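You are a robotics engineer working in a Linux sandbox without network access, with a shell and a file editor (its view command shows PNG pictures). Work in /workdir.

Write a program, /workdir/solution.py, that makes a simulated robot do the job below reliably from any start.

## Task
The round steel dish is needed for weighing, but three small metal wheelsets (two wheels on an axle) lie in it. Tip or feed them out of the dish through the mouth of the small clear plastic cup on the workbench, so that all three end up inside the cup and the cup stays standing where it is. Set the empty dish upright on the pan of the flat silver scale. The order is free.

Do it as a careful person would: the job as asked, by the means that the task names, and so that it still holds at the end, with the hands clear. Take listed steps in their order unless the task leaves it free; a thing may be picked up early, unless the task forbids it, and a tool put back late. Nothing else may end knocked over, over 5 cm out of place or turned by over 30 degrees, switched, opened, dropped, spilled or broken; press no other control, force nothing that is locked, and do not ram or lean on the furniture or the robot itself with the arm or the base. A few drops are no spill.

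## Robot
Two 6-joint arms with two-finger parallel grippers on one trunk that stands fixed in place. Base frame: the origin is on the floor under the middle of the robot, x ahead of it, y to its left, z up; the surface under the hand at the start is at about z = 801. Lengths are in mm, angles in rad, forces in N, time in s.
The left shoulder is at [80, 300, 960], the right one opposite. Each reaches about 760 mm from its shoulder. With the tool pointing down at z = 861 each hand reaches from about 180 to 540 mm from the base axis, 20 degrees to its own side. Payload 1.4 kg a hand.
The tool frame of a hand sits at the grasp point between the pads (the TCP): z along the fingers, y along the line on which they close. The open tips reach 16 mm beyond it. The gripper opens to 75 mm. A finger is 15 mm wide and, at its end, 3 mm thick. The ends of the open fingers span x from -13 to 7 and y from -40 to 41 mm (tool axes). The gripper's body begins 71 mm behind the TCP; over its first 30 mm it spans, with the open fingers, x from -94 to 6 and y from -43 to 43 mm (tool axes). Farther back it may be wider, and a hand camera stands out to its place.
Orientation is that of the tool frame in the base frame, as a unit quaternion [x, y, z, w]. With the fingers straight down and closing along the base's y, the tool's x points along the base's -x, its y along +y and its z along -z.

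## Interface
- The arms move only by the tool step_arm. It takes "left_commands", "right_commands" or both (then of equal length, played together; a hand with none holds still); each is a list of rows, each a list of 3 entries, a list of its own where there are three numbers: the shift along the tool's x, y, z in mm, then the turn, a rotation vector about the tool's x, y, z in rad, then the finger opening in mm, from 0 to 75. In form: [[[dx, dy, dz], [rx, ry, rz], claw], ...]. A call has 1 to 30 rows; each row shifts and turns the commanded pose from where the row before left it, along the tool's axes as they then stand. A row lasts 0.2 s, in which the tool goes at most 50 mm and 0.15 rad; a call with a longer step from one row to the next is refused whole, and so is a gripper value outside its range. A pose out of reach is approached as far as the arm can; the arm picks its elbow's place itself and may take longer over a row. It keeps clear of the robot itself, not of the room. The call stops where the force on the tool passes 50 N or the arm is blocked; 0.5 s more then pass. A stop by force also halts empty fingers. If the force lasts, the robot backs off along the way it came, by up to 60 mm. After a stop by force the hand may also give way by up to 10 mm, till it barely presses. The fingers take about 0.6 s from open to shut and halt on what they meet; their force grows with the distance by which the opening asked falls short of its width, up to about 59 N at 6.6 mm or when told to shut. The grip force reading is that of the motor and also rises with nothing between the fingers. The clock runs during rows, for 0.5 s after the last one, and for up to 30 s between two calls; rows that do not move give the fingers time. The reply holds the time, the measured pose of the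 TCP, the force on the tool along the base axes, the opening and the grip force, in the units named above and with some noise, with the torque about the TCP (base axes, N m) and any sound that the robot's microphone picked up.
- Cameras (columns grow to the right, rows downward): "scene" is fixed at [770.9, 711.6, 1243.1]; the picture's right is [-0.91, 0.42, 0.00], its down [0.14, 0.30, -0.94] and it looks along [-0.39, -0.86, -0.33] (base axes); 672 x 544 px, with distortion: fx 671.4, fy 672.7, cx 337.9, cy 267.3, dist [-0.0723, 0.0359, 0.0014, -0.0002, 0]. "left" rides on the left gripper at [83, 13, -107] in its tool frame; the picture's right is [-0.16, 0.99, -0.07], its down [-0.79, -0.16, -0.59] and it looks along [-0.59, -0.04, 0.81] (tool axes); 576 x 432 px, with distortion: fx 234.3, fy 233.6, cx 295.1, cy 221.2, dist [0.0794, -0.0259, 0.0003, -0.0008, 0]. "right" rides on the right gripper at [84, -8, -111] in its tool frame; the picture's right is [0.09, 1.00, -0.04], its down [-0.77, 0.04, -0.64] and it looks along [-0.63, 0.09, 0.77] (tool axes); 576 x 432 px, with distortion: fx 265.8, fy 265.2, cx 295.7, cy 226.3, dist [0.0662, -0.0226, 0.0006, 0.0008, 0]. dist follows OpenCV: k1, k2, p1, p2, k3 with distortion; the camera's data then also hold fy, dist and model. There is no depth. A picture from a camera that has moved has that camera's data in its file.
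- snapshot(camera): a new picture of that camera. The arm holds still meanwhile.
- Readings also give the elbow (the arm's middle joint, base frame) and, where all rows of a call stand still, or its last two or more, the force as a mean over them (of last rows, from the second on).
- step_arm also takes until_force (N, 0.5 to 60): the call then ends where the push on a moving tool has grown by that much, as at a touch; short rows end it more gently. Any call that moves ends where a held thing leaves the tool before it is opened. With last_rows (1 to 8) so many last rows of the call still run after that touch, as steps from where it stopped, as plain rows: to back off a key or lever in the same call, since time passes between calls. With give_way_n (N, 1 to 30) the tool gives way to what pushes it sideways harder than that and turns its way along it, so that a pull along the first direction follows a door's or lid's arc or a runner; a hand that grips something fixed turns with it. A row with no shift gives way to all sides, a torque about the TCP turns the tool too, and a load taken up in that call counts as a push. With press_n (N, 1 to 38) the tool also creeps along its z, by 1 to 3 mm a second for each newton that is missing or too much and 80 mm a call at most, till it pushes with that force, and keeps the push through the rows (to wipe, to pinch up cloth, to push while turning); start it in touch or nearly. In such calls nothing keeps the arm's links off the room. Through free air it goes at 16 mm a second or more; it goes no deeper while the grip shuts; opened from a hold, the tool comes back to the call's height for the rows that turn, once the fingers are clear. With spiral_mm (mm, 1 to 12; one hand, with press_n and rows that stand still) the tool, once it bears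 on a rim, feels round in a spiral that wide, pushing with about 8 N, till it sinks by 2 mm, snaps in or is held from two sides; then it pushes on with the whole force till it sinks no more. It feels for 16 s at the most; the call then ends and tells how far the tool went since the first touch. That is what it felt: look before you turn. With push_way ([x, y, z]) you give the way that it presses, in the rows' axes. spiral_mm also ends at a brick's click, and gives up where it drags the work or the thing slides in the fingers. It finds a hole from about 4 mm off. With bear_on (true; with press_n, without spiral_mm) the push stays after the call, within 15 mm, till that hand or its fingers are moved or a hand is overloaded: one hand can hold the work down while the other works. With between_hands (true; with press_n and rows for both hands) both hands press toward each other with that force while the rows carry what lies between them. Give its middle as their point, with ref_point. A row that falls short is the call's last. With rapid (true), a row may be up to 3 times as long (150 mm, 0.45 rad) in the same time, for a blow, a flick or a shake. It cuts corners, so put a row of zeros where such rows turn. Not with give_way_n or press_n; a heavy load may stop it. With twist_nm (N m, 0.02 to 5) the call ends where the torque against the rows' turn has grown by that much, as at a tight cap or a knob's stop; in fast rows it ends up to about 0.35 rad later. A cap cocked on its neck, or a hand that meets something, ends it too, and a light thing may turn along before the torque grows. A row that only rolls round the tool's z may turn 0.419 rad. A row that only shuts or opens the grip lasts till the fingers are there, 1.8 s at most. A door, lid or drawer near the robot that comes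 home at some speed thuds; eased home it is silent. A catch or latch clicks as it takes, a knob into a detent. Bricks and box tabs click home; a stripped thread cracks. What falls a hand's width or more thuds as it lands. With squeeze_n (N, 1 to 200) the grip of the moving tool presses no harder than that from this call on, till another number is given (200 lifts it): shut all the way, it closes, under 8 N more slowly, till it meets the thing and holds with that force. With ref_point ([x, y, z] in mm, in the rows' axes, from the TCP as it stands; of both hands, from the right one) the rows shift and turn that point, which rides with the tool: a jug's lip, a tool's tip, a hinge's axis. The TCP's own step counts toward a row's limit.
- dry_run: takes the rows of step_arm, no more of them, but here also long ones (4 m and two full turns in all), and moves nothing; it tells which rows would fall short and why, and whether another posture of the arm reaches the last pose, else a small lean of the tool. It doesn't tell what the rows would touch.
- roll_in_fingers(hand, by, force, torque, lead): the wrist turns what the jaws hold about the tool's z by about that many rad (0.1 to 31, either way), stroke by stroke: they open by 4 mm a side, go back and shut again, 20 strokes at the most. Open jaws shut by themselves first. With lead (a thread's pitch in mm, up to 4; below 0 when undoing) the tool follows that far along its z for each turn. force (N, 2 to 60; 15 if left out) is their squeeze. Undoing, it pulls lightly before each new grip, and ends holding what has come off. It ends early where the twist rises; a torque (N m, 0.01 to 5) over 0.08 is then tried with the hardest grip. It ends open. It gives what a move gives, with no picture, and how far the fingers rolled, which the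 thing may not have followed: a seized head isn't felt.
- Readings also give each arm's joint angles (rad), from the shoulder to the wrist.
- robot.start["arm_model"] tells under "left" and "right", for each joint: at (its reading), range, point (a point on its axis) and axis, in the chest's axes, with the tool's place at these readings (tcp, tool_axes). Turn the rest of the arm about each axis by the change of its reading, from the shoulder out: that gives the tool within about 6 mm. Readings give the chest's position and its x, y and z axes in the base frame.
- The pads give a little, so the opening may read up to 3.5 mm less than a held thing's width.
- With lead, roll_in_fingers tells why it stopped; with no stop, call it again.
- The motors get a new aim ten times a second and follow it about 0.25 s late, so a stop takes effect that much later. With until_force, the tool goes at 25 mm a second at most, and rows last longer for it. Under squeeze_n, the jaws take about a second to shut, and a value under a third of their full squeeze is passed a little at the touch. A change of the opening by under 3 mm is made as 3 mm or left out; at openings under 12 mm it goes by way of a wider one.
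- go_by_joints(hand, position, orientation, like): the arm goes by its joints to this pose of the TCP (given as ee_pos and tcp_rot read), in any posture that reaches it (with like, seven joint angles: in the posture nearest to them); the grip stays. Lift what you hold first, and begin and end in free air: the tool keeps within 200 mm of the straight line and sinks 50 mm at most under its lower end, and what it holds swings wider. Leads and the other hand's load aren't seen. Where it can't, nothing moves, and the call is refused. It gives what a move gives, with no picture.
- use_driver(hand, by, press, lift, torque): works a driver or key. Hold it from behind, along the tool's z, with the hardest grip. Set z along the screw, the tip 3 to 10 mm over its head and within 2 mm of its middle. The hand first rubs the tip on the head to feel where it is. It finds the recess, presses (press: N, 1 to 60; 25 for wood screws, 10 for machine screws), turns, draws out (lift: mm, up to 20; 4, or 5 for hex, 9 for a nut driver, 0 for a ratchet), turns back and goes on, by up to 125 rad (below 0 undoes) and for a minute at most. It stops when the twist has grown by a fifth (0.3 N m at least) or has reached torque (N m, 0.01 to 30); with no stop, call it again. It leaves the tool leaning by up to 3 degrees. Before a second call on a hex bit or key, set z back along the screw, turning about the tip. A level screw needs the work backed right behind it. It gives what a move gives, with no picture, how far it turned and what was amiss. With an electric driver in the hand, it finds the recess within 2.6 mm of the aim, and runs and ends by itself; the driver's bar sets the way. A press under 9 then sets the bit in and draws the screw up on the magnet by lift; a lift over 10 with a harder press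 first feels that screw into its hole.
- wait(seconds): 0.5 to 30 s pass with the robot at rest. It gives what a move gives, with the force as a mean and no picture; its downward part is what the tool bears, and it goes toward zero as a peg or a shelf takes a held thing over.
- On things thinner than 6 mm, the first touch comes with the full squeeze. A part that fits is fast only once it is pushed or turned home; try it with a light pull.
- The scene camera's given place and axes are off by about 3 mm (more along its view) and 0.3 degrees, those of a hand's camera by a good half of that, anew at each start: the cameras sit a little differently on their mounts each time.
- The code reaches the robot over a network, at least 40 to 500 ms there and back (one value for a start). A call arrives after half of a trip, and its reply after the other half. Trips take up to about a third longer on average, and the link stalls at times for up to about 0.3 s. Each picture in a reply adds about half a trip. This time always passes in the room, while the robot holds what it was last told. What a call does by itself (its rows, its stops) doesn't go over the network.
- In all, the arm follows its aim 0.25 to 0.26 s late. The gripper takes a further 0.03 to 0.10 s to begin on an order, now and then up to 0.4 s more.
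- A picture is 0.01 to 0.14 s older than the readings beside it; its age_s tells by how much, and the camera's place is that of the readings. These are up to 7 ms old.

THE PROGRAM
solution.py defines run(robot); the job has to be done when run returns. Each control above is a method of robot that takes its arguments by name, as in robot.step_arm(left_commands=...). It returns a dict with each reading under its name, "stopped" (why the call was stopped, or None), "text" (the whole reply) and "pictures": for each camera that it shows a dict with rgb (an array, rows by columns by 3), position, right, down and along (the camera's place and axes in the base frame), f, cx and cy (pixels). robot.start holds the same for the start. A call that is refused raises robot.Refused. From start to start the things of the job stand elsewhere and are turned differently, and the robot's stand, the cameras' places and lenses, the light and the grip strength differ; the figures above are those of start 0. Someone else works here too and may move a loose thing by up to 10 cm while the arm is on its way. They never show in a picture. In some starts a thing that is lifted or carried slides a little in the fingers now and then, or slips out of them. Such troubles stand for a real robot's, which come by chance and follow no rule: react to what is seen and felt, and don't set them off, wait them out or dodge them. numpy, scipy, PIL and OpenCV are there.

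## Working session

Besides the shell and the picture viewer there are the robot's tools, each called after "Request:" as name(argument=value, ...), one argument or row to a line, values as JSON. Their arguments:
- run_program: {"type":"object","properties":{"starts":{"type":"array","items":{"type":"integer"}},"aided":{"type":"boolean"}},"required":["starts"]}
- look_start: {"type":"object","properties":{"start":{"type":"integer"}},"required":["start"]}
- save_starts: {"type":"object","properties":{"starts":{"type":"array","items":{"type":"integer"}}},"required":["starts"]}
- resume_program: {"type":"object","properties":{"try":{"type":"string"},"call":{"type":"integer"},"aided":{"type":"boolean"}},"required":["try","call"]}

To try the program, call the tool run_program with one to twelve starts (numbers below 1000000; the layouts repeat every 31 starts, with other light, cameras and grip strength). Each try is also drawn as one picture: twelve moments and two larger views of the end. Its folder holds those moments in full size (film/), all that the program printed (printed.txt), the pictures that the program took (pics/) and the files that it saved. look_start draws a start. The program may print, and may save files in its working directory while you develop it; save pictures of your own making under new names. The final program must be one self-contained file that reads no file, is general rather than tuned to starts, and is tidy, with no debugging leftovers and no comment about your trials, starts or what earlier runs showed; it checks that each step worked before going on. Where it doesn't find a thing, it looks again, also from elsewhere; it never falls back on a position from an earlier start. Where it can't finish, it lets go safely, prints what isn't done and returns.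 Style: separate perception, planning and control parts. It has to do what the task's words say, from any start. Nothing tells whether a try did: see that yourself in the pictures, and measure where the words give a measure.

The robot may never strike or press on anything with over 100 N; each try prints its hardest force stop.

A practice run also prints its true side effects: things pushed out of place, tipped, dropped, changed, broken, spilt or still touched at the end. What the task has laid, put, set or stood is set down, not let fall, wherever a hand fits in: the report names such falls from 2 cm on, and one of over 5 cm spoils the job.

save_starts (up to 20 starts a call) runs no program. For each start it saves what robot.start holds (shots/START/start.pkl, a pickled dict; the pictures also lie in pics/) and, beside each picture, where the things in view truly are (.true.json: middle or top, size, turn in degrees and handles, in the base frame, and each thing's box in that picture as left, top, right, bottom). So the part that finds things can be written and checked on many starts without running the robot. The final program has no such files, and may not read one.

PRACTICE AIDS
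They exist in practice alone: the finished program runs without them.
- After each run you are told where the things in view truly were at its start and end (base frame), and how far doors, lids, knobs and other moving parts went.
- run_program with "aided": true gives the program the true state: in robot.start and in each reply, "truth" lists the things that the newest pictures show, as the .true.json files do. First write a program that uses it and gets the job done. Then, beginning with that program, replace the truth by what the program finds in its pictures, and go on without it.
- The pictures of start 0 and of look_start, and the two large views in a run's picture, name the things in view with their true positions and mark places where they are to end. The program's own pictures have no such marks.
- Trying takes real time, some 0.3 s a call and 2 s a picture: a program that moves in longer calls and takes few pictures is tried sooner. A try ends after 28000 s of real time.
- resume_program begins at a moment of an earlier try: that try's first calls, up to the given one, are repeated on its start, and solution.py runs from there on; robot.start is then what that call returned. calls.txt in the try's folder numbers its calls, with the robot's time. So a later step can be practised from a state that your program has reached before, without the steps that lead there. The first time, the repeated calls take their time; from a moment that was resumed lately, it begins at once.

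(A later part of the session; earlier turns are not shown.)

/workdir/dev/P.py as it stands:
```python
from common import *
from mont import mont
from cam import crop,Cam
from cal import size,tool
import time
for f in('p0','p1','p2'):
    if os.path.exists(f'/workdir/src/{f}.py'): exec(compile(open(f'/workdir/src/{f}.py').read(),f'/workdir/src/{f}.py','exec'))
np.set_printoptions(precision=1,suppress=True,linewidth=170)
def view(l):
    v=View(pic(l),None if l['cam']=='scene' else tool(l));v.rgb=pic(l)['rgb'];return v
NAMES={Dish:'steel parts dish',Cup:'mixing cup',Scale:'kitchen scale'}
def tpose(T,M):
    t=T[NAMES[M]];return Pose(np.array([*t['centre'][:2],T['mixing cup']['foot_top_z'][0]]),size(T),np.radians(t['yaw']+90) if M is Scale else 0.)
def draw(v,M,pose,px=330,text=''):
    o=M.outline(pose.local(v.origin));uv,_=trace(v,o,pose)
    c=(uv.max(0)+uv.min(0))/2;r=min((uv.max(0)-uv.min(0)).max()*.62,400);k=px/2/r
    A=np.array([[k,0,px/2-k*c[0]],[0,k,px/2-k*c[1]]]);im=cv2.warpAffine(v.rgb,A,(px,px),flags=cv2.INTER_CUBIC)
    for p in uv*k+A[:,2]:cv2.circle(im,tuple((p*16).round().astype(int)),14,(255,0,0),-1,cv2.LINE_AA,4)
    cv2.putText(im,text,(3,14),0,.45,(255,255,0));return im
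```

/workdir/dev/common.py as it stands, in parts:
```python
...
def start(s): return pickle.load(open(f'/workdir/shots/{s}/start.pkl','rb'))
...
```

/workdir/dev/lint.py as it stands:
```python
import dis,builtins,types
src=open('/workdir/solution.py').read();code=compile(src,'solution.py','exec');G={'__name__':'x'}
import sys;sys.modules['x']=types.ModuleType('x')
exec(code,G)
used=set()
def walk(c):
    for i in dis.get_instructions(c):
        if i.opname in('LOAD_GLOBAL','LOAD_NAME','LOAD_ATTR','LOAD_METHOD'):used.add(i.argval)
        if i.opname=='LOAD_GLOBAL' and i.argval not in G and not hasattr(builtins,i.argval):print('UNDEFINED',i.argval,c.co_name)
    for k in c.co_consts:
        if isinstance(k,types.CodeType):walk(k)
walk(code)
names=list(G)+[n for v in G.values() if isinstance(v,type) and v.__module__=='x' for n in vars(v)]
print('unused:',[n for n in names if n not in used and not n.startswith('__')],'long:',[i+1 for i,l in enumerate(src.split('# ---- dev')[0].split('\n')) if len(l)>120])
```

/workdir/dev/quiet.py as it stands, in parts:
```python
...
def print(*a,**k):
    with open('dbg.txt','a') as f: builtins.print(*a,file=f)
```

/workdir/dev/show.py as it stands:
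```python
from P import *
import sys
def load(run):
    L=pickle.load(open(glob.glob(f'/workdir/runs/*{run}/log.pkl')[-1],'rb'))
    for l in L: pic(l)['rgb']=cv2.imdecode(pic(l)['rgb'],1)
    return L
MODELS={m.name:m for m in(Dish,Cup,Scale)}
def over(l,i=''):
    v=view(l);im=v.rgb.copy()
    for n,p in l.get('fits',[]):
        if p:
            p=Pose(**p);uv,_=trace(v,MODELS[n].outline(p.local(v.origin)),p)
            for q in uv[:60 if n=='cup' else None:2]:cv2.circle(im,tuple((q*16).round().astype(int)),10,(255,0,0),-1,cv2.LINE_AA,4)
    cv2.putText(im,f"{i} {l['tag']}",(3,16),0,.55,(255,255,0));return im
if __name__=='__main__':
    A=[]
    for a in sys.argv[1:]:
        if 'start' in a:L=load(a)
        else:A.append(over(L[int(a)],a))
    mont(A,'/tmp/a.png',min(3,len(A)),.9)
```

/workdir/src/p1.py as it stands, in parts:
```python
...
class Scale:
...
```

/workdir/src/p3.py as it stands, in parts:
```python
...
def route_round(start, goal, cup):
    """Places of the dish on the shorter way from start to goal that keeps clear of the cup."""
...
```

View /tmp/a.png

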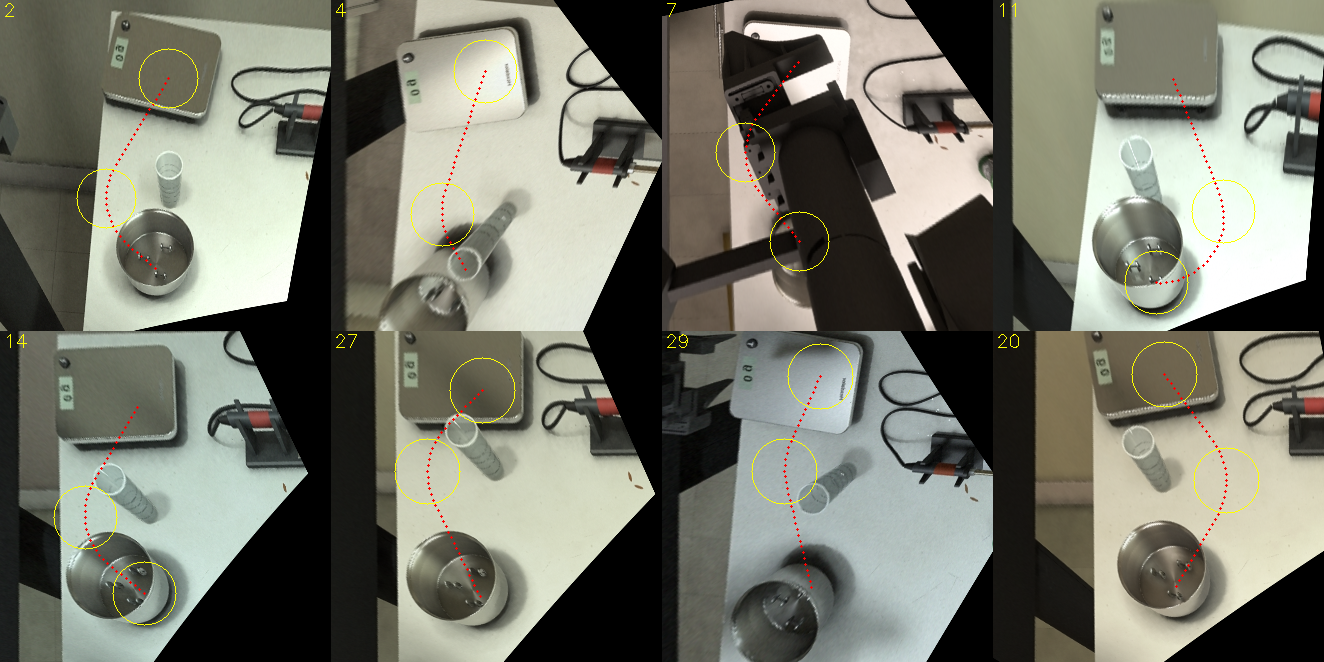

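```bash
cd /workdir && cat dev/build.sh && wc -l src/*.py && cat src/p3.py
```

```text
#!/bin/sh
cd /workdir; cat src/p[0-9].py > solution.py
[ "$1" = final ] || cat dev/hook.py >> solution.py
python dev/lint.py
   53 src/p0.py
  378 src/p1.py
   88 src/p2.py
  288 src/p3.py
  147 src/p4.py
  370 src/p5.py
 1324 total


# ======================================================================
# Planning
# ======================================================================

FINGERS_DOWN = np.diag([-1.0, 1.0, -1.0])
EYE = np.array([83.0, 0, -123])     # about where a hand's camera sits from the fingertips
WALL_SLOPE = 0.36       # the dish's wall against the upright
NEAREST_STAND = 390.0   # the dish is stood at least this far ahead, clear of the bench's front edge
CUP_BERTH = 29.0        # gap between the rims of the carried dish and the cup
WHEEL_OPENING, RIM_OPENING = 25.0, 24.0


class Kinematics:
    """The six working joints of one arm; poses are those of the fingertips."""

    def __init__(self, start, side):
        model = start["arm_model"][side]
        chest, turn = np.array(start["chest position"]), np.array(start["chest axes"])
        self.used = [i for i, axis in enumerate(model["axis"]) if np.linalg.norm(axis) > 0.5]
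        self.rest, self.limits, points, axes = (np.array(model[k])[self.used] for k in ("at", "range", "point", "axis"))
        self.points = points @ turn + chest
        self.axes = axes @ turn / np.linalg.norm(axes, axis=1)[:, None]
        self.tool = Rotation.from_matrix((np.array(model["tool_axes"]) @ turn).T).as_matrix()
        self.tip = np.array(model["tcp"]) @ turn + chest + self.tool @ TIP
        upper_arm, forearm = np.diff(self.points[1:4], axis=0)
        bend = np.arctan2(np.linalg.norm(np.cross(upper_arm, forearm)), upper_arm @ forearm)
        self.limits += [0.015, -0.015]
        self.limits[2, 0] = self.rest[2] - bend + 0.2       # the elbow is never quite straight

    def bearing(self, point):
        """Direction from the shoulder to a point."""
        return np.arctan2(point[1] - self.points[0, 1], point[0] - self.points[0, 0])

    def forward(self, joints):
        """Fingertip position, tool axes and Jacobian."""
        turn, shift, points, axes = np.eye(3), np.zeros(3), [], []
        for point, axis, step in zip(self.points, self.axes, rot(self.axes * (joints - self.rest)[:, None])):
            points.append(turn @ point + shift)
            axes.append(turn @ axis)
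            turn, shift = turn @ step, shift + turn @ (point - step @ point)
        tip = turn @ self.tip + shift
        return tip, turn @ self.tool, np.hstack([np.cross(axes, tip - np.array(points)), axes]).T

    def inverse(self, tip, axes, seed=None):
        """Joint angles for a pose. Where it is out of reach, the attitude gives way before the position."""
        joints = np.array([self.bearing(tip) * self.axes[0, 2], *self.rest[1:]]) if seed is None else seed
        weights = np.array([1, 1, 1, 30, 30, 30])
        for _ in range(30):
            here, turn, jacobian = self.forward(joints)
            miss = np.concatenate([tip - here, rotvec(axes @ turn.T)]) * weights
            jacobian = jacobian * weights[:, None]
            for _ in range(3):
                step = np.linalg.solve(jacobian.T @ jacobian + 4 * np.eye(6), jacobian.T @ miss)
                blocked = np.where(step < 0, joints <= self.limits[:, 0], joints >= self.limits[:, 1])
                jacobian[:, blocked] = 0
            joints = np.clip(joints + step / max(abs(step).max() / 0.3, 1), *self.limits.T)
            if abs(step).max() < 1e-4:
                break
        return joints

    def reaches(self, tip, axes):
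        joints = self.inverse(tip, axes)
        margin = np.minimum(joints - self.limits[:, 0], self.limits[:, 1] - joints)
        return np.linalg.norm(self.forward(joints)[0] - tip) < 0.1 and margin.min() > 0.035 and margin[2] > 0.2

    def rows(self, start, goal, step):
        """Shifts and turns in the tool's axes that turn all joints evenly from start to goal."""
        count = 1
        while True:
            poses = [self.forward(joints)[:2] for joints in np.linspace(start, goal, count + 1)]
            rows = np.array([((tip - axes @ TIP - last) @ last_axes + TIP, rotvec(last_axes.T @ axes))
                             for (last, last_axes), (tip, axes) in zip(poses, poses[1:])])
            excess = (np.linalg.norm(rows, axis=2) / [step, 0.1]).max()
            if excess <= 1:
                return rows.tolist()
            count = int(count * excess) + 1


def attitude(yaw, tilt, roll=0.0):
    """Tool axes with the fingers pointing down, tilted by `tilt` towards the heading `yaw`."""
    return rot(UP * yaw) @ rot([0, -tilt, 0]) @ rot(UP * roll) @ FINGERS_DOWN


def as_read(axes, pose):
    """The tool axes to ask for so that they truly stand like this towards a thing."""
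    return rot([*pose.lean, 0]) @ axes


def viewpoint(kin, tip, roll=0.0):
    """The most upright pose with the fingertips here, or as near to here as the arm gets."""
    bearing = kin.bearing(tip)
    for back, tilt in product(range(0, 600, 25), np.arange(0, 0.9, 0.04)):
        pose = tip - back * heading(bearing), attitude(bearing, tilt, roll)
        if kin.reaches(*pose):
            return pose
    raise Stuck("no place to look from is in reach")


def plan_look(kin, point, height, roll, jaws_open):
    """A pose with the fingertips at a height from which the camera sees a point clear of the fingers."""
    for tilt in np.arange(0, 0.9, 0.04):
        axes = attitude(kin.bearing(point), tilt, roll)
        eye, sight = axes @ EYE, axes @ [-0.45 if jaws_open else -0.34, 0, 1]
        tip = point - eye + sight * (height + eye[2] - point[2]) / sight[2]
        if kin.reaches(tip, axes):
            return tip, axes
    return viewpoint(kin, at_height(point, height), roll)


def finger_points(tip, axes, opening):
    """Points on the outside of the two wedge-shaped fingers."""
    back, side, share = (part.ravel() for part in np.meshgrid(range(0, 70, 6), (1, -1), np.linspace(0, 1, 4)))
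    points = [6 + 0.09 * back - share * (12 + 0.89 * back), side * (opening / 2 + 3 + 0.29 * back), -back]
    return (axes @ points).T + tip


def room_in_dish(points, dish):
    """Least distance of points from the inside of the dish's wall; below 0 when beyond it."""
    x, y, z = dish.local(points).T
    wall = Dish.FLOOR_RADIUS - 1 + (z - Dish.FLOOR) * np.tan(WALL_SLOPE)
    return np.maximum(wall - np.hypot(x, y), z - Dish.HEIGHT).min() * dish.size


def room_beside(points, model, pose):
    """Least distance of points from a round thing that they have to come down beside."""
    x, y, z = pose.local(points).T
    return np.maximum(np.hypot(x, y) - model.RADIUS - 1, z - model.HEIGHT).min() * pose.size


def free_for_dish(foot, cup, scale):
    """Whether the dish can stand on the bench here without touching the cup or the scale."""
    from_scale = np.hypot(*(abs(scale.local(foot)[:2]) - Scale.HALF).clip(0))
    return min(from_scale, np.hypot(*cup.local(foot)[:2]) - Cup.RADIUS) > Dish.RADIUS + 12


@dataclass
class Pinch:
    """A wheelset and the fingertip pose for taking it."""
    wheelset: Wheelset
    tip: np.ndarray
    axes: np.ndarray

    @property
    def overhang(self):
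        """How far its middle lies from the fingertips towards the camera."""
        return (self.wheelset.centre - self.tip)[:2] @ self.axes[:2, 0]

    def following(self, wheelset):
        return Pinch(wheelset, self.tip + wheelset.centre - self.wheelset.centre, self.axes)


def pinch_options(wheelset, bearing):
    """Tool axes with the jaws about across the axle, each with the costs and places of the fingertips."""
    skews, tilts = (0, 0.25, -0.25, 0.5, -0.5), np.arange(-0.1, 0.75, 0.1)
    for flip, skew, tilt, stretch in product((0, np.pi), skews, tilts, (0, 0.15, 0.3, 0.45)):
        yaw = wheelset.yaw + flip + skew
        twist = wrap(yaw - bearing)
        if abs(twist) > 2.0 or (stretch and abs(twist) < 0.5):
            continue
        axes = rot(-np.sign(twist) * stretch * heading(yaw)) @ attitude(yaw, tilt)     # leaning sideways adds reach
        height = wheelset.floor.foot[2] + abs(axes[2, :2]) @ [6, WHEEL_OPENING / 2 + 3]
        cost, places = abs(tilt - 0.2) + 2 * abs(skew) + 0.3 * abs(twist) + 5 * stretch, []
        for end, aside in product((1, -1), (0, 3, -3, 6, -6)):
            along = heading(wheelset.yaw + flip) * (end * 7 * wheelset.floor.size + 6 * (tilt - 0.3))
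            tip = at_height(wheelset.centre + along + aside * axes[:, 1], height)
            places.append((cost + 0.4 * (end < 0) + 0.1 * abs(aside), tip))
        yield axes, places


def plan_pinch(kin, wheelset, neighbours, dish, cup):
    """The best way to take a wheelset by one wheel, clear of the dish's wall, the cup and the others."""
    in_dish = apart(wheelset.centre, dish.foot) < Dish.FLOOR_RADIUS * dish.size
    others = [part for other in neighbours if other is not wheelset for part in other.spine()]

    def crowding(tip, axes):
        points = finger_points(tip, axes, WHEEL_OPENING)
        room = [room_beside(points, Cup, cup) - 4,
                room_in_dish(points, dish) if in_dish else room_beside(points, Dish, dish),
                *(np.linalg.norm(points - part, axis=1).min() - 6 for part in others)]
        return 0.25 * sum(max(2 - gap, 0) for gap in room) if room[0] > -4 else np.inf

    options = [min(((cost + crowding(tip, axes), tip, axes) for cost, tip in places), key=itemgetter(0))
               for axes, places in pinch_options(wheelset, kin.bearing(wheelset.centre))]
    for cost, tip, axes in sorted(options, key=itemgetter(0)):
        if cost < np.inf and kin.reaches(tip + 45 * UP, as_read(axes, wheelset.floor)):
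            return Pinch(wheelset, tip, as_read(axes, wheelset.floor))
    return None


def plan_search(centre):
    """Places on the bench to look at, nearest first."""
    spots = sorted(level_grid(centre, 220, 110).reshape(-1, 3), key=lambda spot: apart(spot, centre))
    return [spot for spot in spots if 270 < spot[0] < 660 and abs(spot[1]) < 440]


def plan_release(kin, cup, overhang):
    """Fingertip pose just inside the cup's mouth, with the fingers and the held wheelset evenly clear of it."""
    tip = cup.place(UP * (Cup.HEIGHT - 8)) + 0.7 * overhang * heading(kin.bearing(cup.foot))
    for tilt in np.arange(0.3, 0.8, 0.04):
        axes = as_read(attitude(kin.bearing(tip), tilt), cup)
        if kin.reaches(tip + 35 * UP, axes):
            return tip, axes
    raise Stuck("the cup is out of reach")


def route_round(start, goal, cup):
    """Places of the dish on the shorter way from start to goal that keeps clear of the cup."""
    keep = (Dish.RADIUS + Cup.RADIUS) * cup.size + CUP_BERTH
    first, last = (np.arctan2(*(end - cup.foot)[1::-1]) for end in (start, goal))
    leave, enter = (np.arccos(min(keep / apart(end, cup.foot), 1)) for end in (start, goal))
    routes = []
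    for sense in (1, -1):
        sweep = sense * (last - first) % (2 * np.pi)
        arc = np.linspace(leave, sweep - enter, 8) if leave < sweep - enter else []
        corners = np.array([start, *(cup.foot + keep * heading(first + sense * a) for a in arc), goal])
        run = np.concatenate([[0], np.cumsum(np.linalg.norm(np.diff(corners[:, :2], axis=0), axis=1))])
        marks = np.linspace(0, run[-1], int(run[-1] / 12) + 2)
        route = np.column_stack([np.interp(marks, run, corners[:, 0]), np.interp(marks, run, corners[:, 1]),
                                 np.linspace(start[2], goal[2], len(marks))])
        towards_edge = min(start[0] - 45, goal[0] - 112) - route[:, 0].min()
        routes.append((run[-1] + 3 * max(towards_edge, 0), route))
    return min(routes, key=itemgetter(0))[1]


@dataclass
class Hold:
    """The fingertips' pose against the dish's foot, in axes that swing with the arm."""
    offset: np.ndarray
    axes: np.ndarray

    @classmethod
    def on_rim(cls, size, side, flip, tilt):
        """Astride the wall, at the heading `side` from the dish's middle."""
        down = -(heading(side) * np.sin(WALL_SLOPE) + UP * np.cos(WALL_SLOPE))
        across = flip * (heading(side) * np.cos(WALL_SLOPE) - UP * np.sin(WALL_SLOPE))
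        rim = heading(side) * (Dish.RADIUS - 1) + UP * Dish.HEIGHT
        axes = np.column_stack([np.cross(across, down), across, down])
        return cls(size * (rim + 20 * down), axes @ rot([0, -tilt, 0]))

    @classmethod
    def seen(cls, kin, tip, axes, dish):
        back = rot(-UP * kin.bearing(dish.foot))
        return cls(back @ (tip - dish.foot), back @ rot([*dish.lean, 0]).T @ axes)

    def depth(self, size):
        """How far the fingertips reach below the rim."""
        return Dish.HEIGHT * size - self.offset[2]

    def hand(self, kin, dish):
        """The fingertip pose that goes with a pose of the dish."""
        swing = rot(UP * kin.bearing(dish.foot))
        return dish.foot + swing @ self.offset, as_read(swing @ self.axes, dish)

    def dish(self, tip, axes, size):
        """The pose of the dish that goes with a fingertip pose."""
        turn = axes @ self.axes.T
        lean = np.cross(UP, turn @ UP)
        return Pose(tip - rot(-lean) @ turn @ self.offset, size, lean=tuple(lean[:2]))


def plan_carry(kin, dish, cup, goal):
    """A hold on the rim with which the arm can take the dish to the goal, best with its camera facing the way."""
    options = product((0, 0.3, -0.3, 0.6, -0.6, 0.9, -0.9), (1, -1), (0.15, 0, 0.3, -0.15, 0.45))
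    farthest = max(route_round(dish.foot, goal, cup), key=lambda foot: apart(foot, kin.points[0]))
    ahead = np.sign(kin.bearing(goal) - kin.bearing(dish.foot))
    for side, flip, tilt in sorted(options, key=lambda o: abs(o[0]) + 0.5 * (o[1] != ahead) + 2 * abs(o[2] - 0.15)):
        hold = Hold.on_rim(dish.size, np.pi + side, flip, tilt)
        if room_beside(finger_points(*hold.hand(kin, dish), RIM_OPENING), Cup, cup) < 12:
            continue
        if all(kin.reaches(*hold.hand(kin, dish.at(foot + 45 * UP))) for foot in (farthest, dish.foot, goal)):
            return hold
    return None


def plan_stopover(bringer, placer, dish, cup, scale):
    """A free place near the dish's way to which one arm can bring it and from which the other can go on."""
    pan, shoulder = Scale.pan(scale).foot, placer.points[0]
    route = route_round(dish.foot, pan, cup)
    reach = min(apart(dish.foot, shoulder) - 25, 630)
    spots = [spot for spot in level_grid(at_height((dish.foot + pan) / 2, dish.foot[2]), 200, 20).reshape(-1, 3)
             if apart(spot, shoulder) < reach and spot[0] > NEAREST_STAND and free_for_dish(spot, cup, scale)]
    spots.sort(key=lambda spot: apart(spot, dish.foot) + 3 * min(apart(spot, foot) for foot in route))
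    for spot in spots:
        if plan_carry(placer, dish.at(spot), cup, pan) and plan_carry(bringer, dish, cup, spot):
            return dish.at(spot)
    raise Stuck("neither arm can bring the dish to the pan")
```

```bash
cd /workdir && cat dev/feas.py && ls runs | tail -30
```

```text
from show import *
import json
exec(open('/workdir/src/p3.py').read())
from multiprocessing import Pool
def one(a):
    global CUP_BERTH
    n,CUP_BERTH=a
    st=pickle.load(open(f'/workdir/shots/{n}/start.pkl','rb'));T={}
    for f in glob.glob(f'/workdir/shots/{n}/pics/*.true.json'):
        j=json.load(open(f));j=j if isinstance(j,list) else j.get('things',j.get('truth'))
        T.update({t['name']:t for t in j})
    l,r=Kinematics(st,'left'),Kinematics(st,'right');rng=np.random.default_rng(n);s='';xs=[]
    for k in range(4):
        try:d,c,sc=(tpose(T,M) for M in(Dish,Cup,Scale))
        except KeyError:return f'{n}:?'
        for p in(d,c,sc):p.foot=p.foot+rng.normal(0,4,3);p.lean=tuple(rng.normal(0,.035,2))
        pan=Scale.pan(sc).foot
        if plan_carry(r,d,c,pan):s+='.'
        else:
            try:d=plan_stopover(l,r,d,c,sc);s+='s'
            except Stuck:s+='X'
        R=route_round(d.foot,pan,c);xs+=[R[:,0].min(),R[:,0].max()]
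    return f'{n}:{s}({min(xs):.0f}-{max(xs):.0f})'
if __name__=='__main__':
    with Pool(2) as p:
        for b in(29.,):print(b,*p.map(one,[(n,b) for n in range(31)],1))
026_start3115
026_start3116
026_start3129
026_start3130
026_start40007
026_start40009
026_start40011
026_start40013
026_start40015
027_start40013
028_start188
028_start193
028_start197
028_start200
028_start202
028_start204
028_start206
028_start40013
029_start50005
029_start50009
029_start50012
029_start50014
029_start50021
029_start50023
029_start50025
029_start50026
029_start50027
029_start50029
029_start50030
029_start50031
```

```bash
cd /workdir/dev && cat > /tmp/feas2.py <<'E'
from show import *
import json,sys
src=open('/workdir/src/p3.py').read().replace('start[0] - 45, goal[0] - 112','start[0] - A1, goal[0] - A2')
exec(src)
def one(n):
    global A1,A2
    st=pickle.load(open(f'/workdir/shots/{n}/start.pkl','rb'));T={}
    for f in glob.glob(f'/workdir/shots/{n}/pics/*.true.json'):
        j=json.load(open(f));j=j if isinstance(j,list) else j.get('things',j.get('truth'))
        T.update({t['name']:t for t in j})
    out=[]
    for A1,A2 in((45,112),(40,105),(40,95),(35,85)):
        rng=np.random.default_rng(n);near=0;mn=[]
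        for k in range(40):
            try:d,c,sc=(tpose(T,M) for M in(Dish,Cup,Scale))
            except KeyError:return f'{n}:?'
            for p in(d,c,sc):p.foot=p.foot+rng.normal(0,4,3)
            pan=Scale.pan(sc).foot
            R=route_round(d.foot,pan,c);i=np.argmin(abs(R[:,1]-c.foot[1]));near+=R[i,0]<c.foot[0];mn.append(R[:,0].min())
        out.append(f'{near:2d}/{min(mn):.0f}')
    return f'{n:2d} d{d.foot[:2].round()} c{c.foot[:2].round()} p{pan[:2].round()} '+'  '.join(out)
for n in range(31):print(one(n))
E
PYTHONPATH=.:$PYTHONPATH python /tmp/feas2.py
```

```text
 0 d[484. 147.] c[437. -22.] p[ 490. -269.]  0/467   0/467   0/467   0/467
 1 d[506. 265.] c[402. 117.] p[ 503. -167.]  0/496   0/496   0/496   0/496
 2 d[462. 210.] c[493.  71.] p[ 486. -171.] 21/358  14/362   3/370   1/370
 3 d[547. 210.] c[459.  65.] p[ 534. -205.]  0/523   0/523   0/523   0/523
 4 d[420. 203.] c[507.  92.] p[ 451. -185.] 40/368  40/368  40/368  40/368
 5 d[550. 168.] c[424.  64.] p[ 539. -273.]  0/530   0/530   0/530   0/530
 6 d[412. 183.] c[437.  29.] p[ 455. -225.]  0/397   0/397   0/397   0/397
 7 d[423. 154.] c[442. -23.] p[ 422. -205.] 40/312  39/312  31/312  17/315
 8 d[445. 172.] c[388.  51.] p[ 428. -206.]  0/427   0/427   0/427   0/427
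 9 d[464. 216.] c[449.  30.] p[ 487. -219.]  0/456   0/456   0/456   0/456
10 d[494. 183.] c[381. 108.] p[ 514. -197.]  0/477   0/477   0/477   0/477
11 d[478. 236.] c[479. 107.] p[ 518. -166.]  0/469   0/469   0/469   0/469
12 d[462. 101.] c[ 321. -114.] p[ 433. -336.]  0/423   0/423   0/423   0/423
13 d[500. 161.] c[419. -16.] p[ 487. -203.]  0/480   0/480   0/480   0/480
14 d[444. 200.] c[450.  41.] p[ 422. -175.] 39/313  38/314  31/314  13/318
15 d[511. 150.] c[399.  16.] p[ 494. -224.]  0/482   0/482   0/482   0/482
16 d[412. 151.] c[443.  -3.] p[ 447. -250.]  3/315   0/410   0/410   0/410
17 d[462. 134.] c[363. -95.] p[ 441. -298.]  0/431   0/431   0/431   0/431
18 d[510. 147.] c[446.   1.] p[ 469. -271.]  0/462   0/462   0/462   0/462
19 d[420. 232.] c[406.  48.] p[ 476. -211.]  0/414   0/414   0/414   0/414
20 d[522. 176.] c[485. -36.] p[ 491. -252.]  0/483   0/483   0/483   0/483
21 d[502. 216.] c[440.   6.] p[ 541. -167.]  0/493   0/493   0/493   0/493
22 d[505. 151.] c[393. -37.] p[ 514. -264.]  0/496   0/496   0/496   0/496
23 d[461. 174.] c[452.  17.] p[ 480. -230.]  0/449   0/449   0/449   0/449
24 d[496. 181.] c[426. -27.] p[ 441. -249.]  0/432   0/432   0/432   0/432
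25 d[438. 193.] c[364.  16.] p[ 485. -203.]  0/432   0/432   0/432   0/432
26 d[488. 175.] c[420. -80.] p[ 501. -243.]  0/477   0/477   0/477   0/477
27 d[450. 198.] c[479. -46.] p[ 458. -209.] 40/336  39/336  30/337  13/337
28 d[405. 216.] c[353. 111.] p[ 433. -137.]  0/396   0/396   0/396   0/396
29 d[459. 184.] c[531. -47.] p[ 468. -244.] 40/388  40/388  40/388  40/388
30 d[470. 141.] c[423.  27.] p[ 498. -252.]  0/459   0/459   0/459   0/459
```

```bash
cd /workdir && cat src/p0.py src/p4.py src/p5.py
```

```text
"""Feed three wheelsets from a steel dish into a cup, then stand the dish on a scale.

Perception fits outline models of the dish, cup and scale to pictures and finds the wheelsets.
Planning holds the arm's kinematics and chooses viewpoints, grasps and routes.
Control moves the soft arms and does the job step by step, checking each step by sight or touch.
Lengths are in mm and angles in rad, in the base frame.
"""
from contextlib import suppress
from copy import copy
from dataclasses import dataclass, replace
from functools import cached_property
from itertools import chain, product
from operator import itemgetter

import cv2
import numpy as np
from scipy.ndimage import gaussian_filter1d
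from scipy.spatial.transform import Rotation

NOMINAL_BENCH = 801.0
UP = np.array([0.0, 0.0, 1.0])
TIP = np.array([-1.0, 0.0, 16.0])       # middle of the fingertips, tool frame


def rot(vector):
    return Rotation.from_rotvec(vector).as_matrix()


def rotvec(matrix):
    return Rotation.from_matrix(matrix).as_rotvec()


def heading(angle):
    """Level unit vector(s) at the given angle(s) from the base's x axis."""
    return np.stack([np.cos(angle), np.sin(angle), np.zeros_like(angle)], -1)


def wrap(angle, period=2 * np.pi):
    return (angle + period / 2) % period - period / 2


def apart(a, b):
    """Level distance between two points."""
    return float(np.hypot(a[0] - b[0], a[1] - b[1]))


def at_height(point, z):
    return np.array([point[0], point[1], z], float)


class Stuck(Exception):
    """The job cannot be taken further."""



# ======================================================================
# Control
# ======================================================================

SAFE_HEIGHT = 960.0     # fingertips here clear the job's things on any bench
FRICTION = np.array([0.001, 0.011, 0.009, 0.007, 0, 0])     # how far a turning joint trails its aim


class Arm:
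    """Moves one hand by its fingertips. `aim` holds the commanded joints, which the soft arm trails."""

    def __init__(self, robot, side):
        self.robot, self.side, self.reply = robot, side, robot.start
        self.kin = Kinematics(robot.start, side)
        self.outward = 1 if side == "left" else -1
        self.aim, self.sag, self.opening = self.joints, np.zeros(6), 75.0
        self.parked = self.aim_known = self.loaded = False

    @property
    def axes(self):
        return Rotation.from_quat(self.reply[f"{self.side}_tcp_rot"]).as_matrix()

    @property
    def tip(self):
        return self.reply[f"{self.side}_ee_pos"] + self.axes @ TIP

    @property
    def joints(self):
        return self.kin.inverse(self.tip, self.axes, np.array(self.reply[f"{self.side}_joint angles"])[self.kin.used])

    @property
    def gap(self):
        return self.reply[f"{self.side}_finger_gap"]

    @property
    def holding(self):
        return self.opening == 0 and self.gap > 1

    def view(self):
        picture = self.robot.snapshot(camera=self.side)["pictures"][self.side]
        return View(picture, (self.tip - self.axes @ TIP, self.axes, self.gap))

    def play(self, goal, step=30.0, opening=None, rest=0, **limits):
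        """Turn the joints to a goal in rows of at most `step` mm. False if the arm was stopped."""
        self.opening = self.opening if opening is None else float(opening)
        goal = np.clip(goal, *self.kin.limits.T)
        rows = [[*row, self.opening] for row in self.kin.rows(self.aim, goal, step) + [[[0] * 3] * 2] * rest]
        self.aim, self.parked = goal, False
        for first in range(0, len(rows), 30):
            try:
                self.reply = self.robot.step_arm(**{f"{self.side}_commands": rows[first:first + 30]}, **limits)
                failed = self.reply["stopped"] or any("out of reach" in key for key in self.reply)
            except self.robot.Refused:
                failed = True
            if failed:
                self.sag = self.sag * self.holding
                self.aim, self.aim_known = self.joints + self.sag, False
                return False
        return True

    def restate_aim(self):
        """Rows are relative, so at the start and after a stop the robot is told the pose outright."""
        tip, axes, _ = self.kin.forward(self.aim)
        with suppress(self.robot.Refused):
            self.reply = self.robot.go_by_joints(
                hand=self.side, position=(tip - axes @ TIP).tolist(),
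                orientation=Rotation.from_matrix(axes).as_quat().tolist(), like=self.reply[f"{self.side}_joint angles"])
            self.aim_known = not self.reply["stopped"]

    def travel(self, tip, axes, step=30.0, opening=None):
        """Go to a pose through free air and come to rest."""
        if not self.aim_known:
            self.restate_aim()
        return self.play(self.kin.inverse(tip, axes), step, opening, rest=1 if opening is None else 2)

    def shift(self, way, **options):
        """Move the aim by a short way."""
        tip, axes, _ = self.kin.forward(self.aim)
        return self.play(self.kin.inverse(tip + way, axes, self.aim), **options)

    def nudge(self, tip, axes, step=10.0):
        """Go to a nearby pose, reckoning from where the hand is rather than from its aim."""
        here = self.joints
        return self.turn_joints(self.kin.inverse(tip, axes, here) - here, step)

    def trim(self, miss):
        """Take out a small miss, level (x, y) or in space, without the sticky shoulder joint."""
        joints, change = [0, 3, 2][:len(miss)], np.zeros(6)
        change[joints] = np.linalg.pinv(self.kin.forward(self.joints)[2][:len(miss), joints], 0.05) @ miss
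        return self.turn_joints(change, 10.0)

    def turn_joints(self, change, step):
        """Turn the joints by so much, each led by its friction and by its sag under a load."""
        here = self.joints
        way, lead = np.sign(change), self.aim - self.sag - here
        lead = np.where((abs(change) > 0.002) & (FRICTION > 0) & (way * lead < FRICTION), way * FRICTION, lead)
        went = self.play(here + change + lead + self.sag, step)
        if self.loaded:
            moved = self.joints - here
            self.sag = np.where(abs(moved) > 0.004, self.aim - self.joints - np.sign(moved) * FRICTION, self.sag)
        return went

    def settle(self, tip, axes, level=1.5, height=4.0):
        """Close in on a pose until the readings are within these bounds. False if they don't get near."""
        for _ in range(5):
            miss = tip - self.tip
            if abs(miss[2]) < height:
                miss = miss[:2]
            if np.linalg.norm(miss) < level:
                break
            went = self.nudge(tip, axes) if np.linalg.norm(miss) > 8 else self.trim(miss)
            if not went or np.linalg.norm(self.kin.forward(self.aim - self.sag)[0] - self.tip) > 24:
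                break
        return apart(tip, self.tip) < level + 3 and abs(tip[2] - self.tip[2]) < height + 3

    def touch_down(self, expected, leeway=12.0):
        """Sink in small steps until the hand no longer follows. False if nothing was met."""
        heights = [self.tip[2]]
        while heights[-1] > expected - leeway and len(heights) < 40:
            if not self.nudge(self.tip - 2.5 * UP, self.axes):
                return True
            heights.append(self.tip[2])
            patience = 2 if heights[-1] < expected + 2 else 4
            if len(heights) > patience and heights[-1 - patience] - heights[-1] < 0.8 * patience:
                return True
        return False

    def let_go(self, opening):
        """Take the strain out of the arm, open, and draw the fingers back."""
        self.loaded, self.sag = False, np.zeros(6)
        self.play(self.joints, step=4)
        self.play(self.aim, opening=opening, rest=3)
        self.shift(12 * UP - 30 * self.axes[:, 2], step=10)

    def rise(self, height):
        if self.tip[2] < height - 3:
            self.shift((height + 7 - self.kin.forward(self.aim)[0][2]) * UP, step=15)

    def from_shoulder(self, radius, angle, height):
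        return at_height(self.kin.points[0] + radius * heading(self.outward * angle), height)

    def park(self):
        if not self.parked:
            self.rise(min(self.tip[2] + 80, SAFE_HEIGHT))
            self.parked = self.travel(*viewpoint(self.kin, self.from_shoulder(230, 0.5, 980)))


class Lookout:
    """Finds the things and keeps where each hand last saw them."""

    def __init__(self, robot, arms):
        self.robot, self.arms = robot, arms
        self.bench = None       # a thing on the bench, for the bench's height and the common size
        self.overview = None    # the last wide picture that showed a thing
        self.latest = {}        # model -> pose, by any camera
        self.close = {}         # (arm, model) -> pose, in that arm's own readings

    def nearest_arm(self, *points):
        return min(self.arms, key=lambda arm: max(apart(point, arm.kin.points[0]) for point in points))

    def take_turn(self, arm):
        """Get the other arm out of the way and this one above the things."""
        for other in self.arms:
            if other is not arm:
                other.park()
        arm.rise(self.clear_height(arm))

    def clear_height(self, arm):
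        if self.bench is None:
            return SAFE_HEIGHT
        return self.close.get((arm, Cup), self.bench).place(UP * Cup.HEIGHT)[2] + 32

    def scene(self):
        return View(self.robot.snapshot(camera="scene")["pictures"]["scene"])

    def look_at(self, arm, point, height, roll=0.0):
        self.take_turn(arm)
        pose = plan_look(arm.kin, point, max(height, self.clear_height(arm)), roll, not arm.holding)
        arm.travel(*pose, opening=0 if arm.holding else 75)
        return arm.view()

    def overviews(self, first):
        """Pictures of the bench from ever more places."""
        yield self.scene()
        if not all(arm.parked for arm in self.arms):
            for arm in self.arms:
                arm.park()
            yield self.scene()
        for arm in sorted(self.arms, key=lambda a: a is not first):
            for radius, angle, roll in ((390, -0.3, 0), (430, -0.7, 0), (390, 0.1, 0), (480, -0.4, -1), (520, -0.8, 1)):
                self.take_turn(arm)
                arm.travel(*viewpoint(arm.kin, arm.from_shoulder(radius, angle, SAFE_HEIGHT + 10), roll * arm.outward))
                yield arm.view()

    def sightings(self, arm, model):
        """Places where a thing may be: where it last was, then what further pictures show."""
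        views = self.overviews(arm)
        if model in self.latest:
            yield self.guess(arm, model)
        elif self.overview:
            views = chain([self.overview], views)
        for view in views:
            if self.bench is None:
                pose = scan_all_sizes(view, model)
            else:
                pose = scan(view, model, self.bench, 9.0 if view.on_hand or model is Dish else 2.0)
            if pose.score > model.pass_mark:
                self.overview = view
                yield replace(pose, lean=(0.0, 0.0))

    def rough(self, model):
        """About where a thing stands."""
        for pose in self.sightings(self.arms[0], model):
            return self.latest.setdefault(model, pose)
        raise Stuck(f"the {model.name} was not found")

    def guess(self, arm, model):
        own, latest = self.close.get((arm, model)), self.latest[model]
        return own if own and apart(own.foot, latest.foot) < 30 else replace(latest, lean=(0.0, 0.0))

    def note(self, arm, model, pose):
        self.close[arm, model] = self.latest[model] = pose
        return pose

    def find(self, arm, view, model, guess=None):
        """A thing's pose in a hand's picture: first close to the guess, then farther round it."""
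        guess = guess or self.guess(arm, model)
        pose = locate(view, model, guess, 25)
        if pose.score < model.pass_mark + 0.12:
            pose = max(pose, locate(view, model, guess, 115), key=lambda p: p.score)
        return self.note(arm, model, pose) if convincing(model, pose, guess) else None

    def track_by_hand(self, arm, view, model, measured):
        """Find a thing that this arm has measured from close by in a picture taken in passing."""
        pose = glimpse(view, model, measured)
        return pose and self.note(arm, model, pose)

    def track_in_scene(self, model):
        """Find a thing with the scene camera, round where it last was."""
        last = self.latest[model]
        pose = glimpse(self.scene(), model, Pose(at_height(last.foot, self.bench.foot[2]), self.bench.size))
        self.latest[model] = pose or last
        return pose

    def inspect(self, arm, model, roll=0.0):
        """Bring a hand over a thing and measure it from there."""
        above = {Dish: 95, Cup: 90, Scale: 160}[model]
        for sighting in self.sightings(arm, model):
            guess = sighting
            for _ in range(3):
                view = self.look_at(arm, guess.place(UP * model.HEIGHT), guess.foot[2] + above, roll)
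                pose = self.find(arm, view, model, guess)
                if pose is None:
                    break
                first, self.bench = self.bench is None, self.bench or sighting
                if apart(pose.foot, guess.foot) < 30 and not first:
                    return pose, view
                guess = pose
        raise Stuck(f"the {model.name} was not found standing upright")


class Feeder:
    """Takes the wheelsets one by one and lets them into the cup."""
    COUNT = 3

    def __init__(self, lookout):
        self.look = lookout
        self.fed = 0

    def empty_dish(self):
        """Feed what lies in the dish, until looks from three sides show nothing more."""
        look, blanks, misses = self.look, 0, 0
        while self.fed < self.COUNT and blanks < 3:
            if misses > 9:
                raise Stuck("a wheelset could not be taken out of the dish")
            arm = self.ready_arm(look.rough(Dish).foot)
            dish, view = look.inspect(arm, Dish, roll=(0, 1.1, -1.1)[(blanks + misses // 2) % 3])
            found = wheelsets_in_dish(view, dish)
            blanks = 0 if found else blanks + 1
            if found and not self.feed(arm, found[misses % len(found)], found, self.in_dish):
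                misses += 1

    def gather_strays(self, centre):
        """Search the bench for wheelsets that slipped out on the way, and feed them too."""
        look = self.look
        for spot in plan_search(centre):
            for attempt in range(5):
                if self.fed == self.COUNT:
                    return
                arm = self.ready_arm(spot)
                floor = look.guess(arm, Cup)
                floor = floor.at(at_height(spot, floor.foot[2]))
                found = self.on_bench(arm, look.look_at(arm, floor.foot, floor.foot[2] + 100), floor)
                if not found:
                    break
                self.feed(arm, found[attempt % len(found)], found, self.on_bench)

    def in_dish(self, arm, view, floor):
        dish = self.look.find(arm, view, Dish)
        return wheelsets_in_dish(view, dish) if dish else []

    def on_bench(self, arm, view, floor):
        self.look.find(arm, view, Cup)
        return wheelsets_on_bench(view, floor, self.look.guess(arm, Cup), self.look.guess(arm, Scale))

    def ready_arm(self, place):
        """The arm that best reaches both a place and the cup, once it has seen the cup itself."""
        arm = self.look.nearest_arm(place, self.look.rough(Cup).foot)
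        if (arm, Cup) not in self.look.close:
            self.look.inspect(arm, Cup)
        return arm

    def feed(self, arm, wheelset, found, survey):
        """One go at one wheelset. `survey` finds the wheelsets in a picture of the place where it lies."""
        pinch = self.line_up(arm, wheelset, found, survey)
        if pinch is None or not self.take(arm, pinch):
            return False
        try:
            released = self.release(arm, pinch.overhang)
        except Stuck:
            self.put_back(arm, pinch)
            raise
        self.fed += released
        return released

    def line_up(self, arm, wheelset, found, survey):
        """Hover over a wheelset and plan the pinch again from what the hand sees there."""
        look = self.look
        pinch = plan_pinch(arm.kin, wheelset, found, look.guess(arm, Dish), look.guess(arm, Cup))
        if pinch is None or not arm.travel(pinch.tip + 42 * UP, pinch.axes, opening=55):
            return None
        found = survey(arm, arm.view(), wheelset.floor)
        again = min(found, key=lambda other: apart(other.centre, wheelset.centre), default=None)
        if again is None or apart(again.centre, wheelset.centre) > 15:
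            return None
        return plan_pinch(arm.kin, again, found, look.guess(arm, Dish), look.guess(arm, Cup))

    def take(self, arm, pinch):
        """Stand the open fingers on the floor, see that the wheel is between them, pinch and lift."""
        arm.travel(pinch.tip + 42 * UP, pinch.axes, opening=WHEEL_OPENING)
        if arm.settle(pinch.tip + 20 * UP, pinch.axes, height=7):
            for attempt in range(3):
                arm.nudge(pinch.tip + 6 * UP, pinch.axes)
                arm.touch_down(pinch.tip[2])
                felt = pinch.wheelset.floor.foot[2] + arm.tip[2] - pinch.tip[2]
                seen = wheelset_between_fingers(arm.view(), pinch.wheelset, felt)
                if seen is None or attempt == 2 or apart(pinch.following(seen).tip, arm.tip) < 4.5:
                    break
                pinch = pinch.following(seen)
                arm.shift(24 * UP, step=8)
                arm.settle(pinch.tip + 14 * UP, pinch.axes, height=7)
            arm.play(arm.kin.inverse(arm.tip - 6 * UP, arm.axes, arm.aim), opening=0, rest=6, squeeze_n=20)
            if arm.gap < 1.15 * Wheelset.RADIUS:     # nothing, or the dish's wall
                arm.let_go(WHEEL_OPENING)
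        arm.rise(self.look.clear_height(arm))
        return arm.holding

    def release(self, arm, overhang):
        """Lower the held wheelset into the cup's mouth and open. False if it was lost before that."""
        look = self.look
        for _ in range(6):
            cup = look.guess(arm, Cup)
            tip, axes = plan_release(arm.kin, cup, overhang)
            look.take_turn(arm)
            arm.travel(tip + 40 * UP, axes, step=20)
            if not arm.holding:
                return False
            seen = look.find(arm, arm.view(), Cup)
            if seen is None:
                look.inspect(arm, Cup)
            elif apart(seen.foot, cup.foot) < 8 and self.enter_cup(arm, tip + seen.foot - cup.foot, axes, seen):
                held = arm.holding
                arm.play(arm.aim, opening=max(arm.gap + 6, 16), rest=3)
                arm.shift(25 * UP, step=8)
                look.inspect(arm, Cup)
                return held
        raise Stuck("the hand could not be lined up with the cup")

    def enter_cup(self, arm, tip, axes, cup):
        """Go down into the mouth and see that the cup is still round the fingers."""
        if not (arm.settle(tip + 21 * UP, axes, 1.2, 9) and arm.settle(tip, axes, 2, 5)):
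            return False
        seen = self.look.find(arm, arm.view(), Cup)
        return seen is not None and apart(seen.foot, cup.foot) < 8

    def put_back(self, arm, pinch):
        """Lay a held wheelset down where it was taken."""
        if arm.holding:
            self.look.take_turn(arm)
            arm.travel(at_height(pinch.tip, self.look.clear_height(arm)), pinch.axes)
            arm.settle(pinch.tip + 15 * UP, pinch.axes)
            arm.touch_down(pinch.tip[2])
            arm.let_go(WHEEL_OPENING)


class Carrier:
    """Takes the dish by its rim, carries it low and round the cup, and stands it on the pan."""
    OVER_GOAL = 25.0
    OVER_CUP = 22.0     # a cup that is out of sight may have been moved, so the dish then stays above it

    def __init__(self, lookout):
        self.look = lookout
        self.placed = False
        self.cup_shift = 0.0

    def weigh_dish(self):
        """Move the dish until it is seen in the middle of the pan, with the cup still standing."""
        look, cup_before = self.look, None
        for attempt in range(9):
            arm = look.nearest_arm(look.rough(Scale).foot)
            scale, view = look.inspect(arm, Scale)
            pan = Scale.pan(scale)
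            dish = apart(look.rough(Dish).foot, pan.foot) < 80 and look.find(arm, view, Dish)
            self.placed = bool(dish) and np.hypot(*view.relative(dish, pan)[:2]) < 12 + 2 * attempt
            cup = look.inspect(arm, Cup)[0]
            cup_before = cup_before or cup
            self.cup_shift = apart(cup.foot, cup_before.foot)
            if self.placed:
                return
            if not self.move_dish(arm, look.inspect(arm, Dish)[0], cup, pan, onto_scale=True):
                self.bring_nearer(arm)
        raise Stuck("the dish could not be set on the pan")

    def bring_nearer(self, placer):
        """Have the other arm stand the dish farther along its way, within the placing arm's reach."""
        look = self.look
        bringer = next(arm for arm in look.arms if arm is not placer)
        cup, dish = look.inspect(bringer, Cup)[0], look.inspect(bringer, Dish)[0]
        stopover = plan_stopover(bringer.kin, placer.kin, dish, cup, look.guess(bringer, Scale))
        self.move_dish(bringer, dish, cup, stopover, onto_scale=False)

    def move_dish(self, arm, dish, cup, goal, onto_scale):
        """One go at standing the dish at the goal. False if that is beyond this arm's reach."""
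        hold = plan_carry(arm.kin, dish, cup, goal.foot)
        if hold is not None and self.grasp(arm, hold, dish):
            self.carry(arm, hold, goal, onto_scale)
        return hold is not None

    def grasp(self, arm, hold, dish):
        """Come down astride the wall, looking twice on the way, and shut. False if the rim is not held."""
        tip, axes = hold.hand(arm.kin, dish)
        arm.travel(tip - 30 * axes[:, 2] + 35 * UP, axes, opening=RIM_OPENING)
        for back in (34, 12):
            seen = self.look.find(arm, arm.view(), Dish)
            if seen is None or apart(seen.foot, dish.foot) > 25:
                return False
            tip, axes = hold.hand(arm.kin, seen)
            if not arm.settle(tip - back * axes[:, 2], axes, 3, 6):
                return False
        if arm.settle(tip, axes):
            arm.play(arm.aim, opening=0, rest=5, squeeze_n=200)
        return arm.holding

    def carry(self, arm, hold, goal, onto_scale):
        """Stage by stage, seeing anew each time how the dish sits in the fingers and where the things are."""
        look = self.look
        start, measured_cup = look.guess(arm, Dish), look.guess(arm, Cup)
        bench, deepest, cup_seen = measured_cup.foot[2], 0.0, None
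        arm.loaded = True
        for stage in range(30):
            if not arm.holding:
                break
            view = arm.view()
            dish = held_dish(view, hold.dish(arm.tip, arm.axes, start.size))
            hold = Hold.seen(arm.kin, arm.tip, arm.axes, dish)
            view = view.without(Dish, dish)
            cup_seen = look.track_by_hand(arm, view, Cup, measured_cup) or cup_seen or look.track_in_scene(Cup)
            if onto_scale and apart(dish.foot, goal.foot) < 130 and look.find(arm, view, Scale):
                goal = Scale.pan(look.guess(arm, Scale))
            cup, deepest = look.guess(arm, Cup), max(deepest, hold.depth(dish.size))
            if hold.depth(dish.size) < deepest / 2 and free_for_dish(dish.foot, cup, look.guess(arm, Scale)):
                break       # it is sliding out: set it down here and take it anew
            height = goal.foot[2] + self.OVER_GOAL if cup_seen else bench + Cup.HEIGHT * cup.size + self.OVER_CUP
            if apart(dish.foot, start.foot) < 25 and dish.foot[2] < height - 12 and stage < 10:
                foot = at_height(start.foot, dish.foot[2] + 14)
            elif apart(dish.foot, goal.foot) > 12:
                foot = at_height(route_round(dish.foot, goal.foot, cup)[:7][-1], height)
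            else:
                break
            arm.nudge(*hold.hand(arm.kin, goal.at(foot)), step=14)
        here = hold.dish(arm.tip, arm.axes, start.size).foot
        self.set_down(arm, hold, goal if apart(here, goal.foot) < 40 else goal.at(at_height(here, bench)))

    def set_down(self, arm, hold, place):
        """Lower the dish until it stands, then let go."""
        if arm.holding:
            tip, axes = hold.hand(arm.kin, place)
            arm.settle(tip + 12 * UP, axes, 2.5, 6)
            arm.touch_down(tip[2] + 4, leeway=25)
        arm.let_go(RIM_OPENING)
        self.look.note(arm, Dish, place)


def run(robot):
    arms = [Arm(robot, "left"), Arm(robot, "right")]
    lookout = Lookout(robot, arms)
    feeder, carrier = Feeder(lookout), Carrier(lookout)
    try:
        for arm in arms:
            arm.park()
        lookout.inspect(lookout.nearest_arm(lookout.rough(Dish).foot), Dish)
        feeder.empty_dish()
        midway = (lookout.rough(Dish).foot + lookout.rough(Cup).foot) / 2
        carrier.weigh_dish()
        feeder.gather_strays(midway)
    except Stuck as trouble:
        print(f"Stopped: {trouble}.")
    for arm in arms:
        arm.park()
    if feeder.fed < feeder.COUNT:
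        print(f"Not done: {feeder.COUNT - feeder.fed} of the wheelsets are not known to be in the cup.")
    if not carrier.placed:
        print("Not done: the dish does not stand on the scale's pan.")
    if carrier.cup_shift > 15:
        print(f"Not done: the cup stands {carrier.cup_shift:.0f} mm from where it stood.")
```

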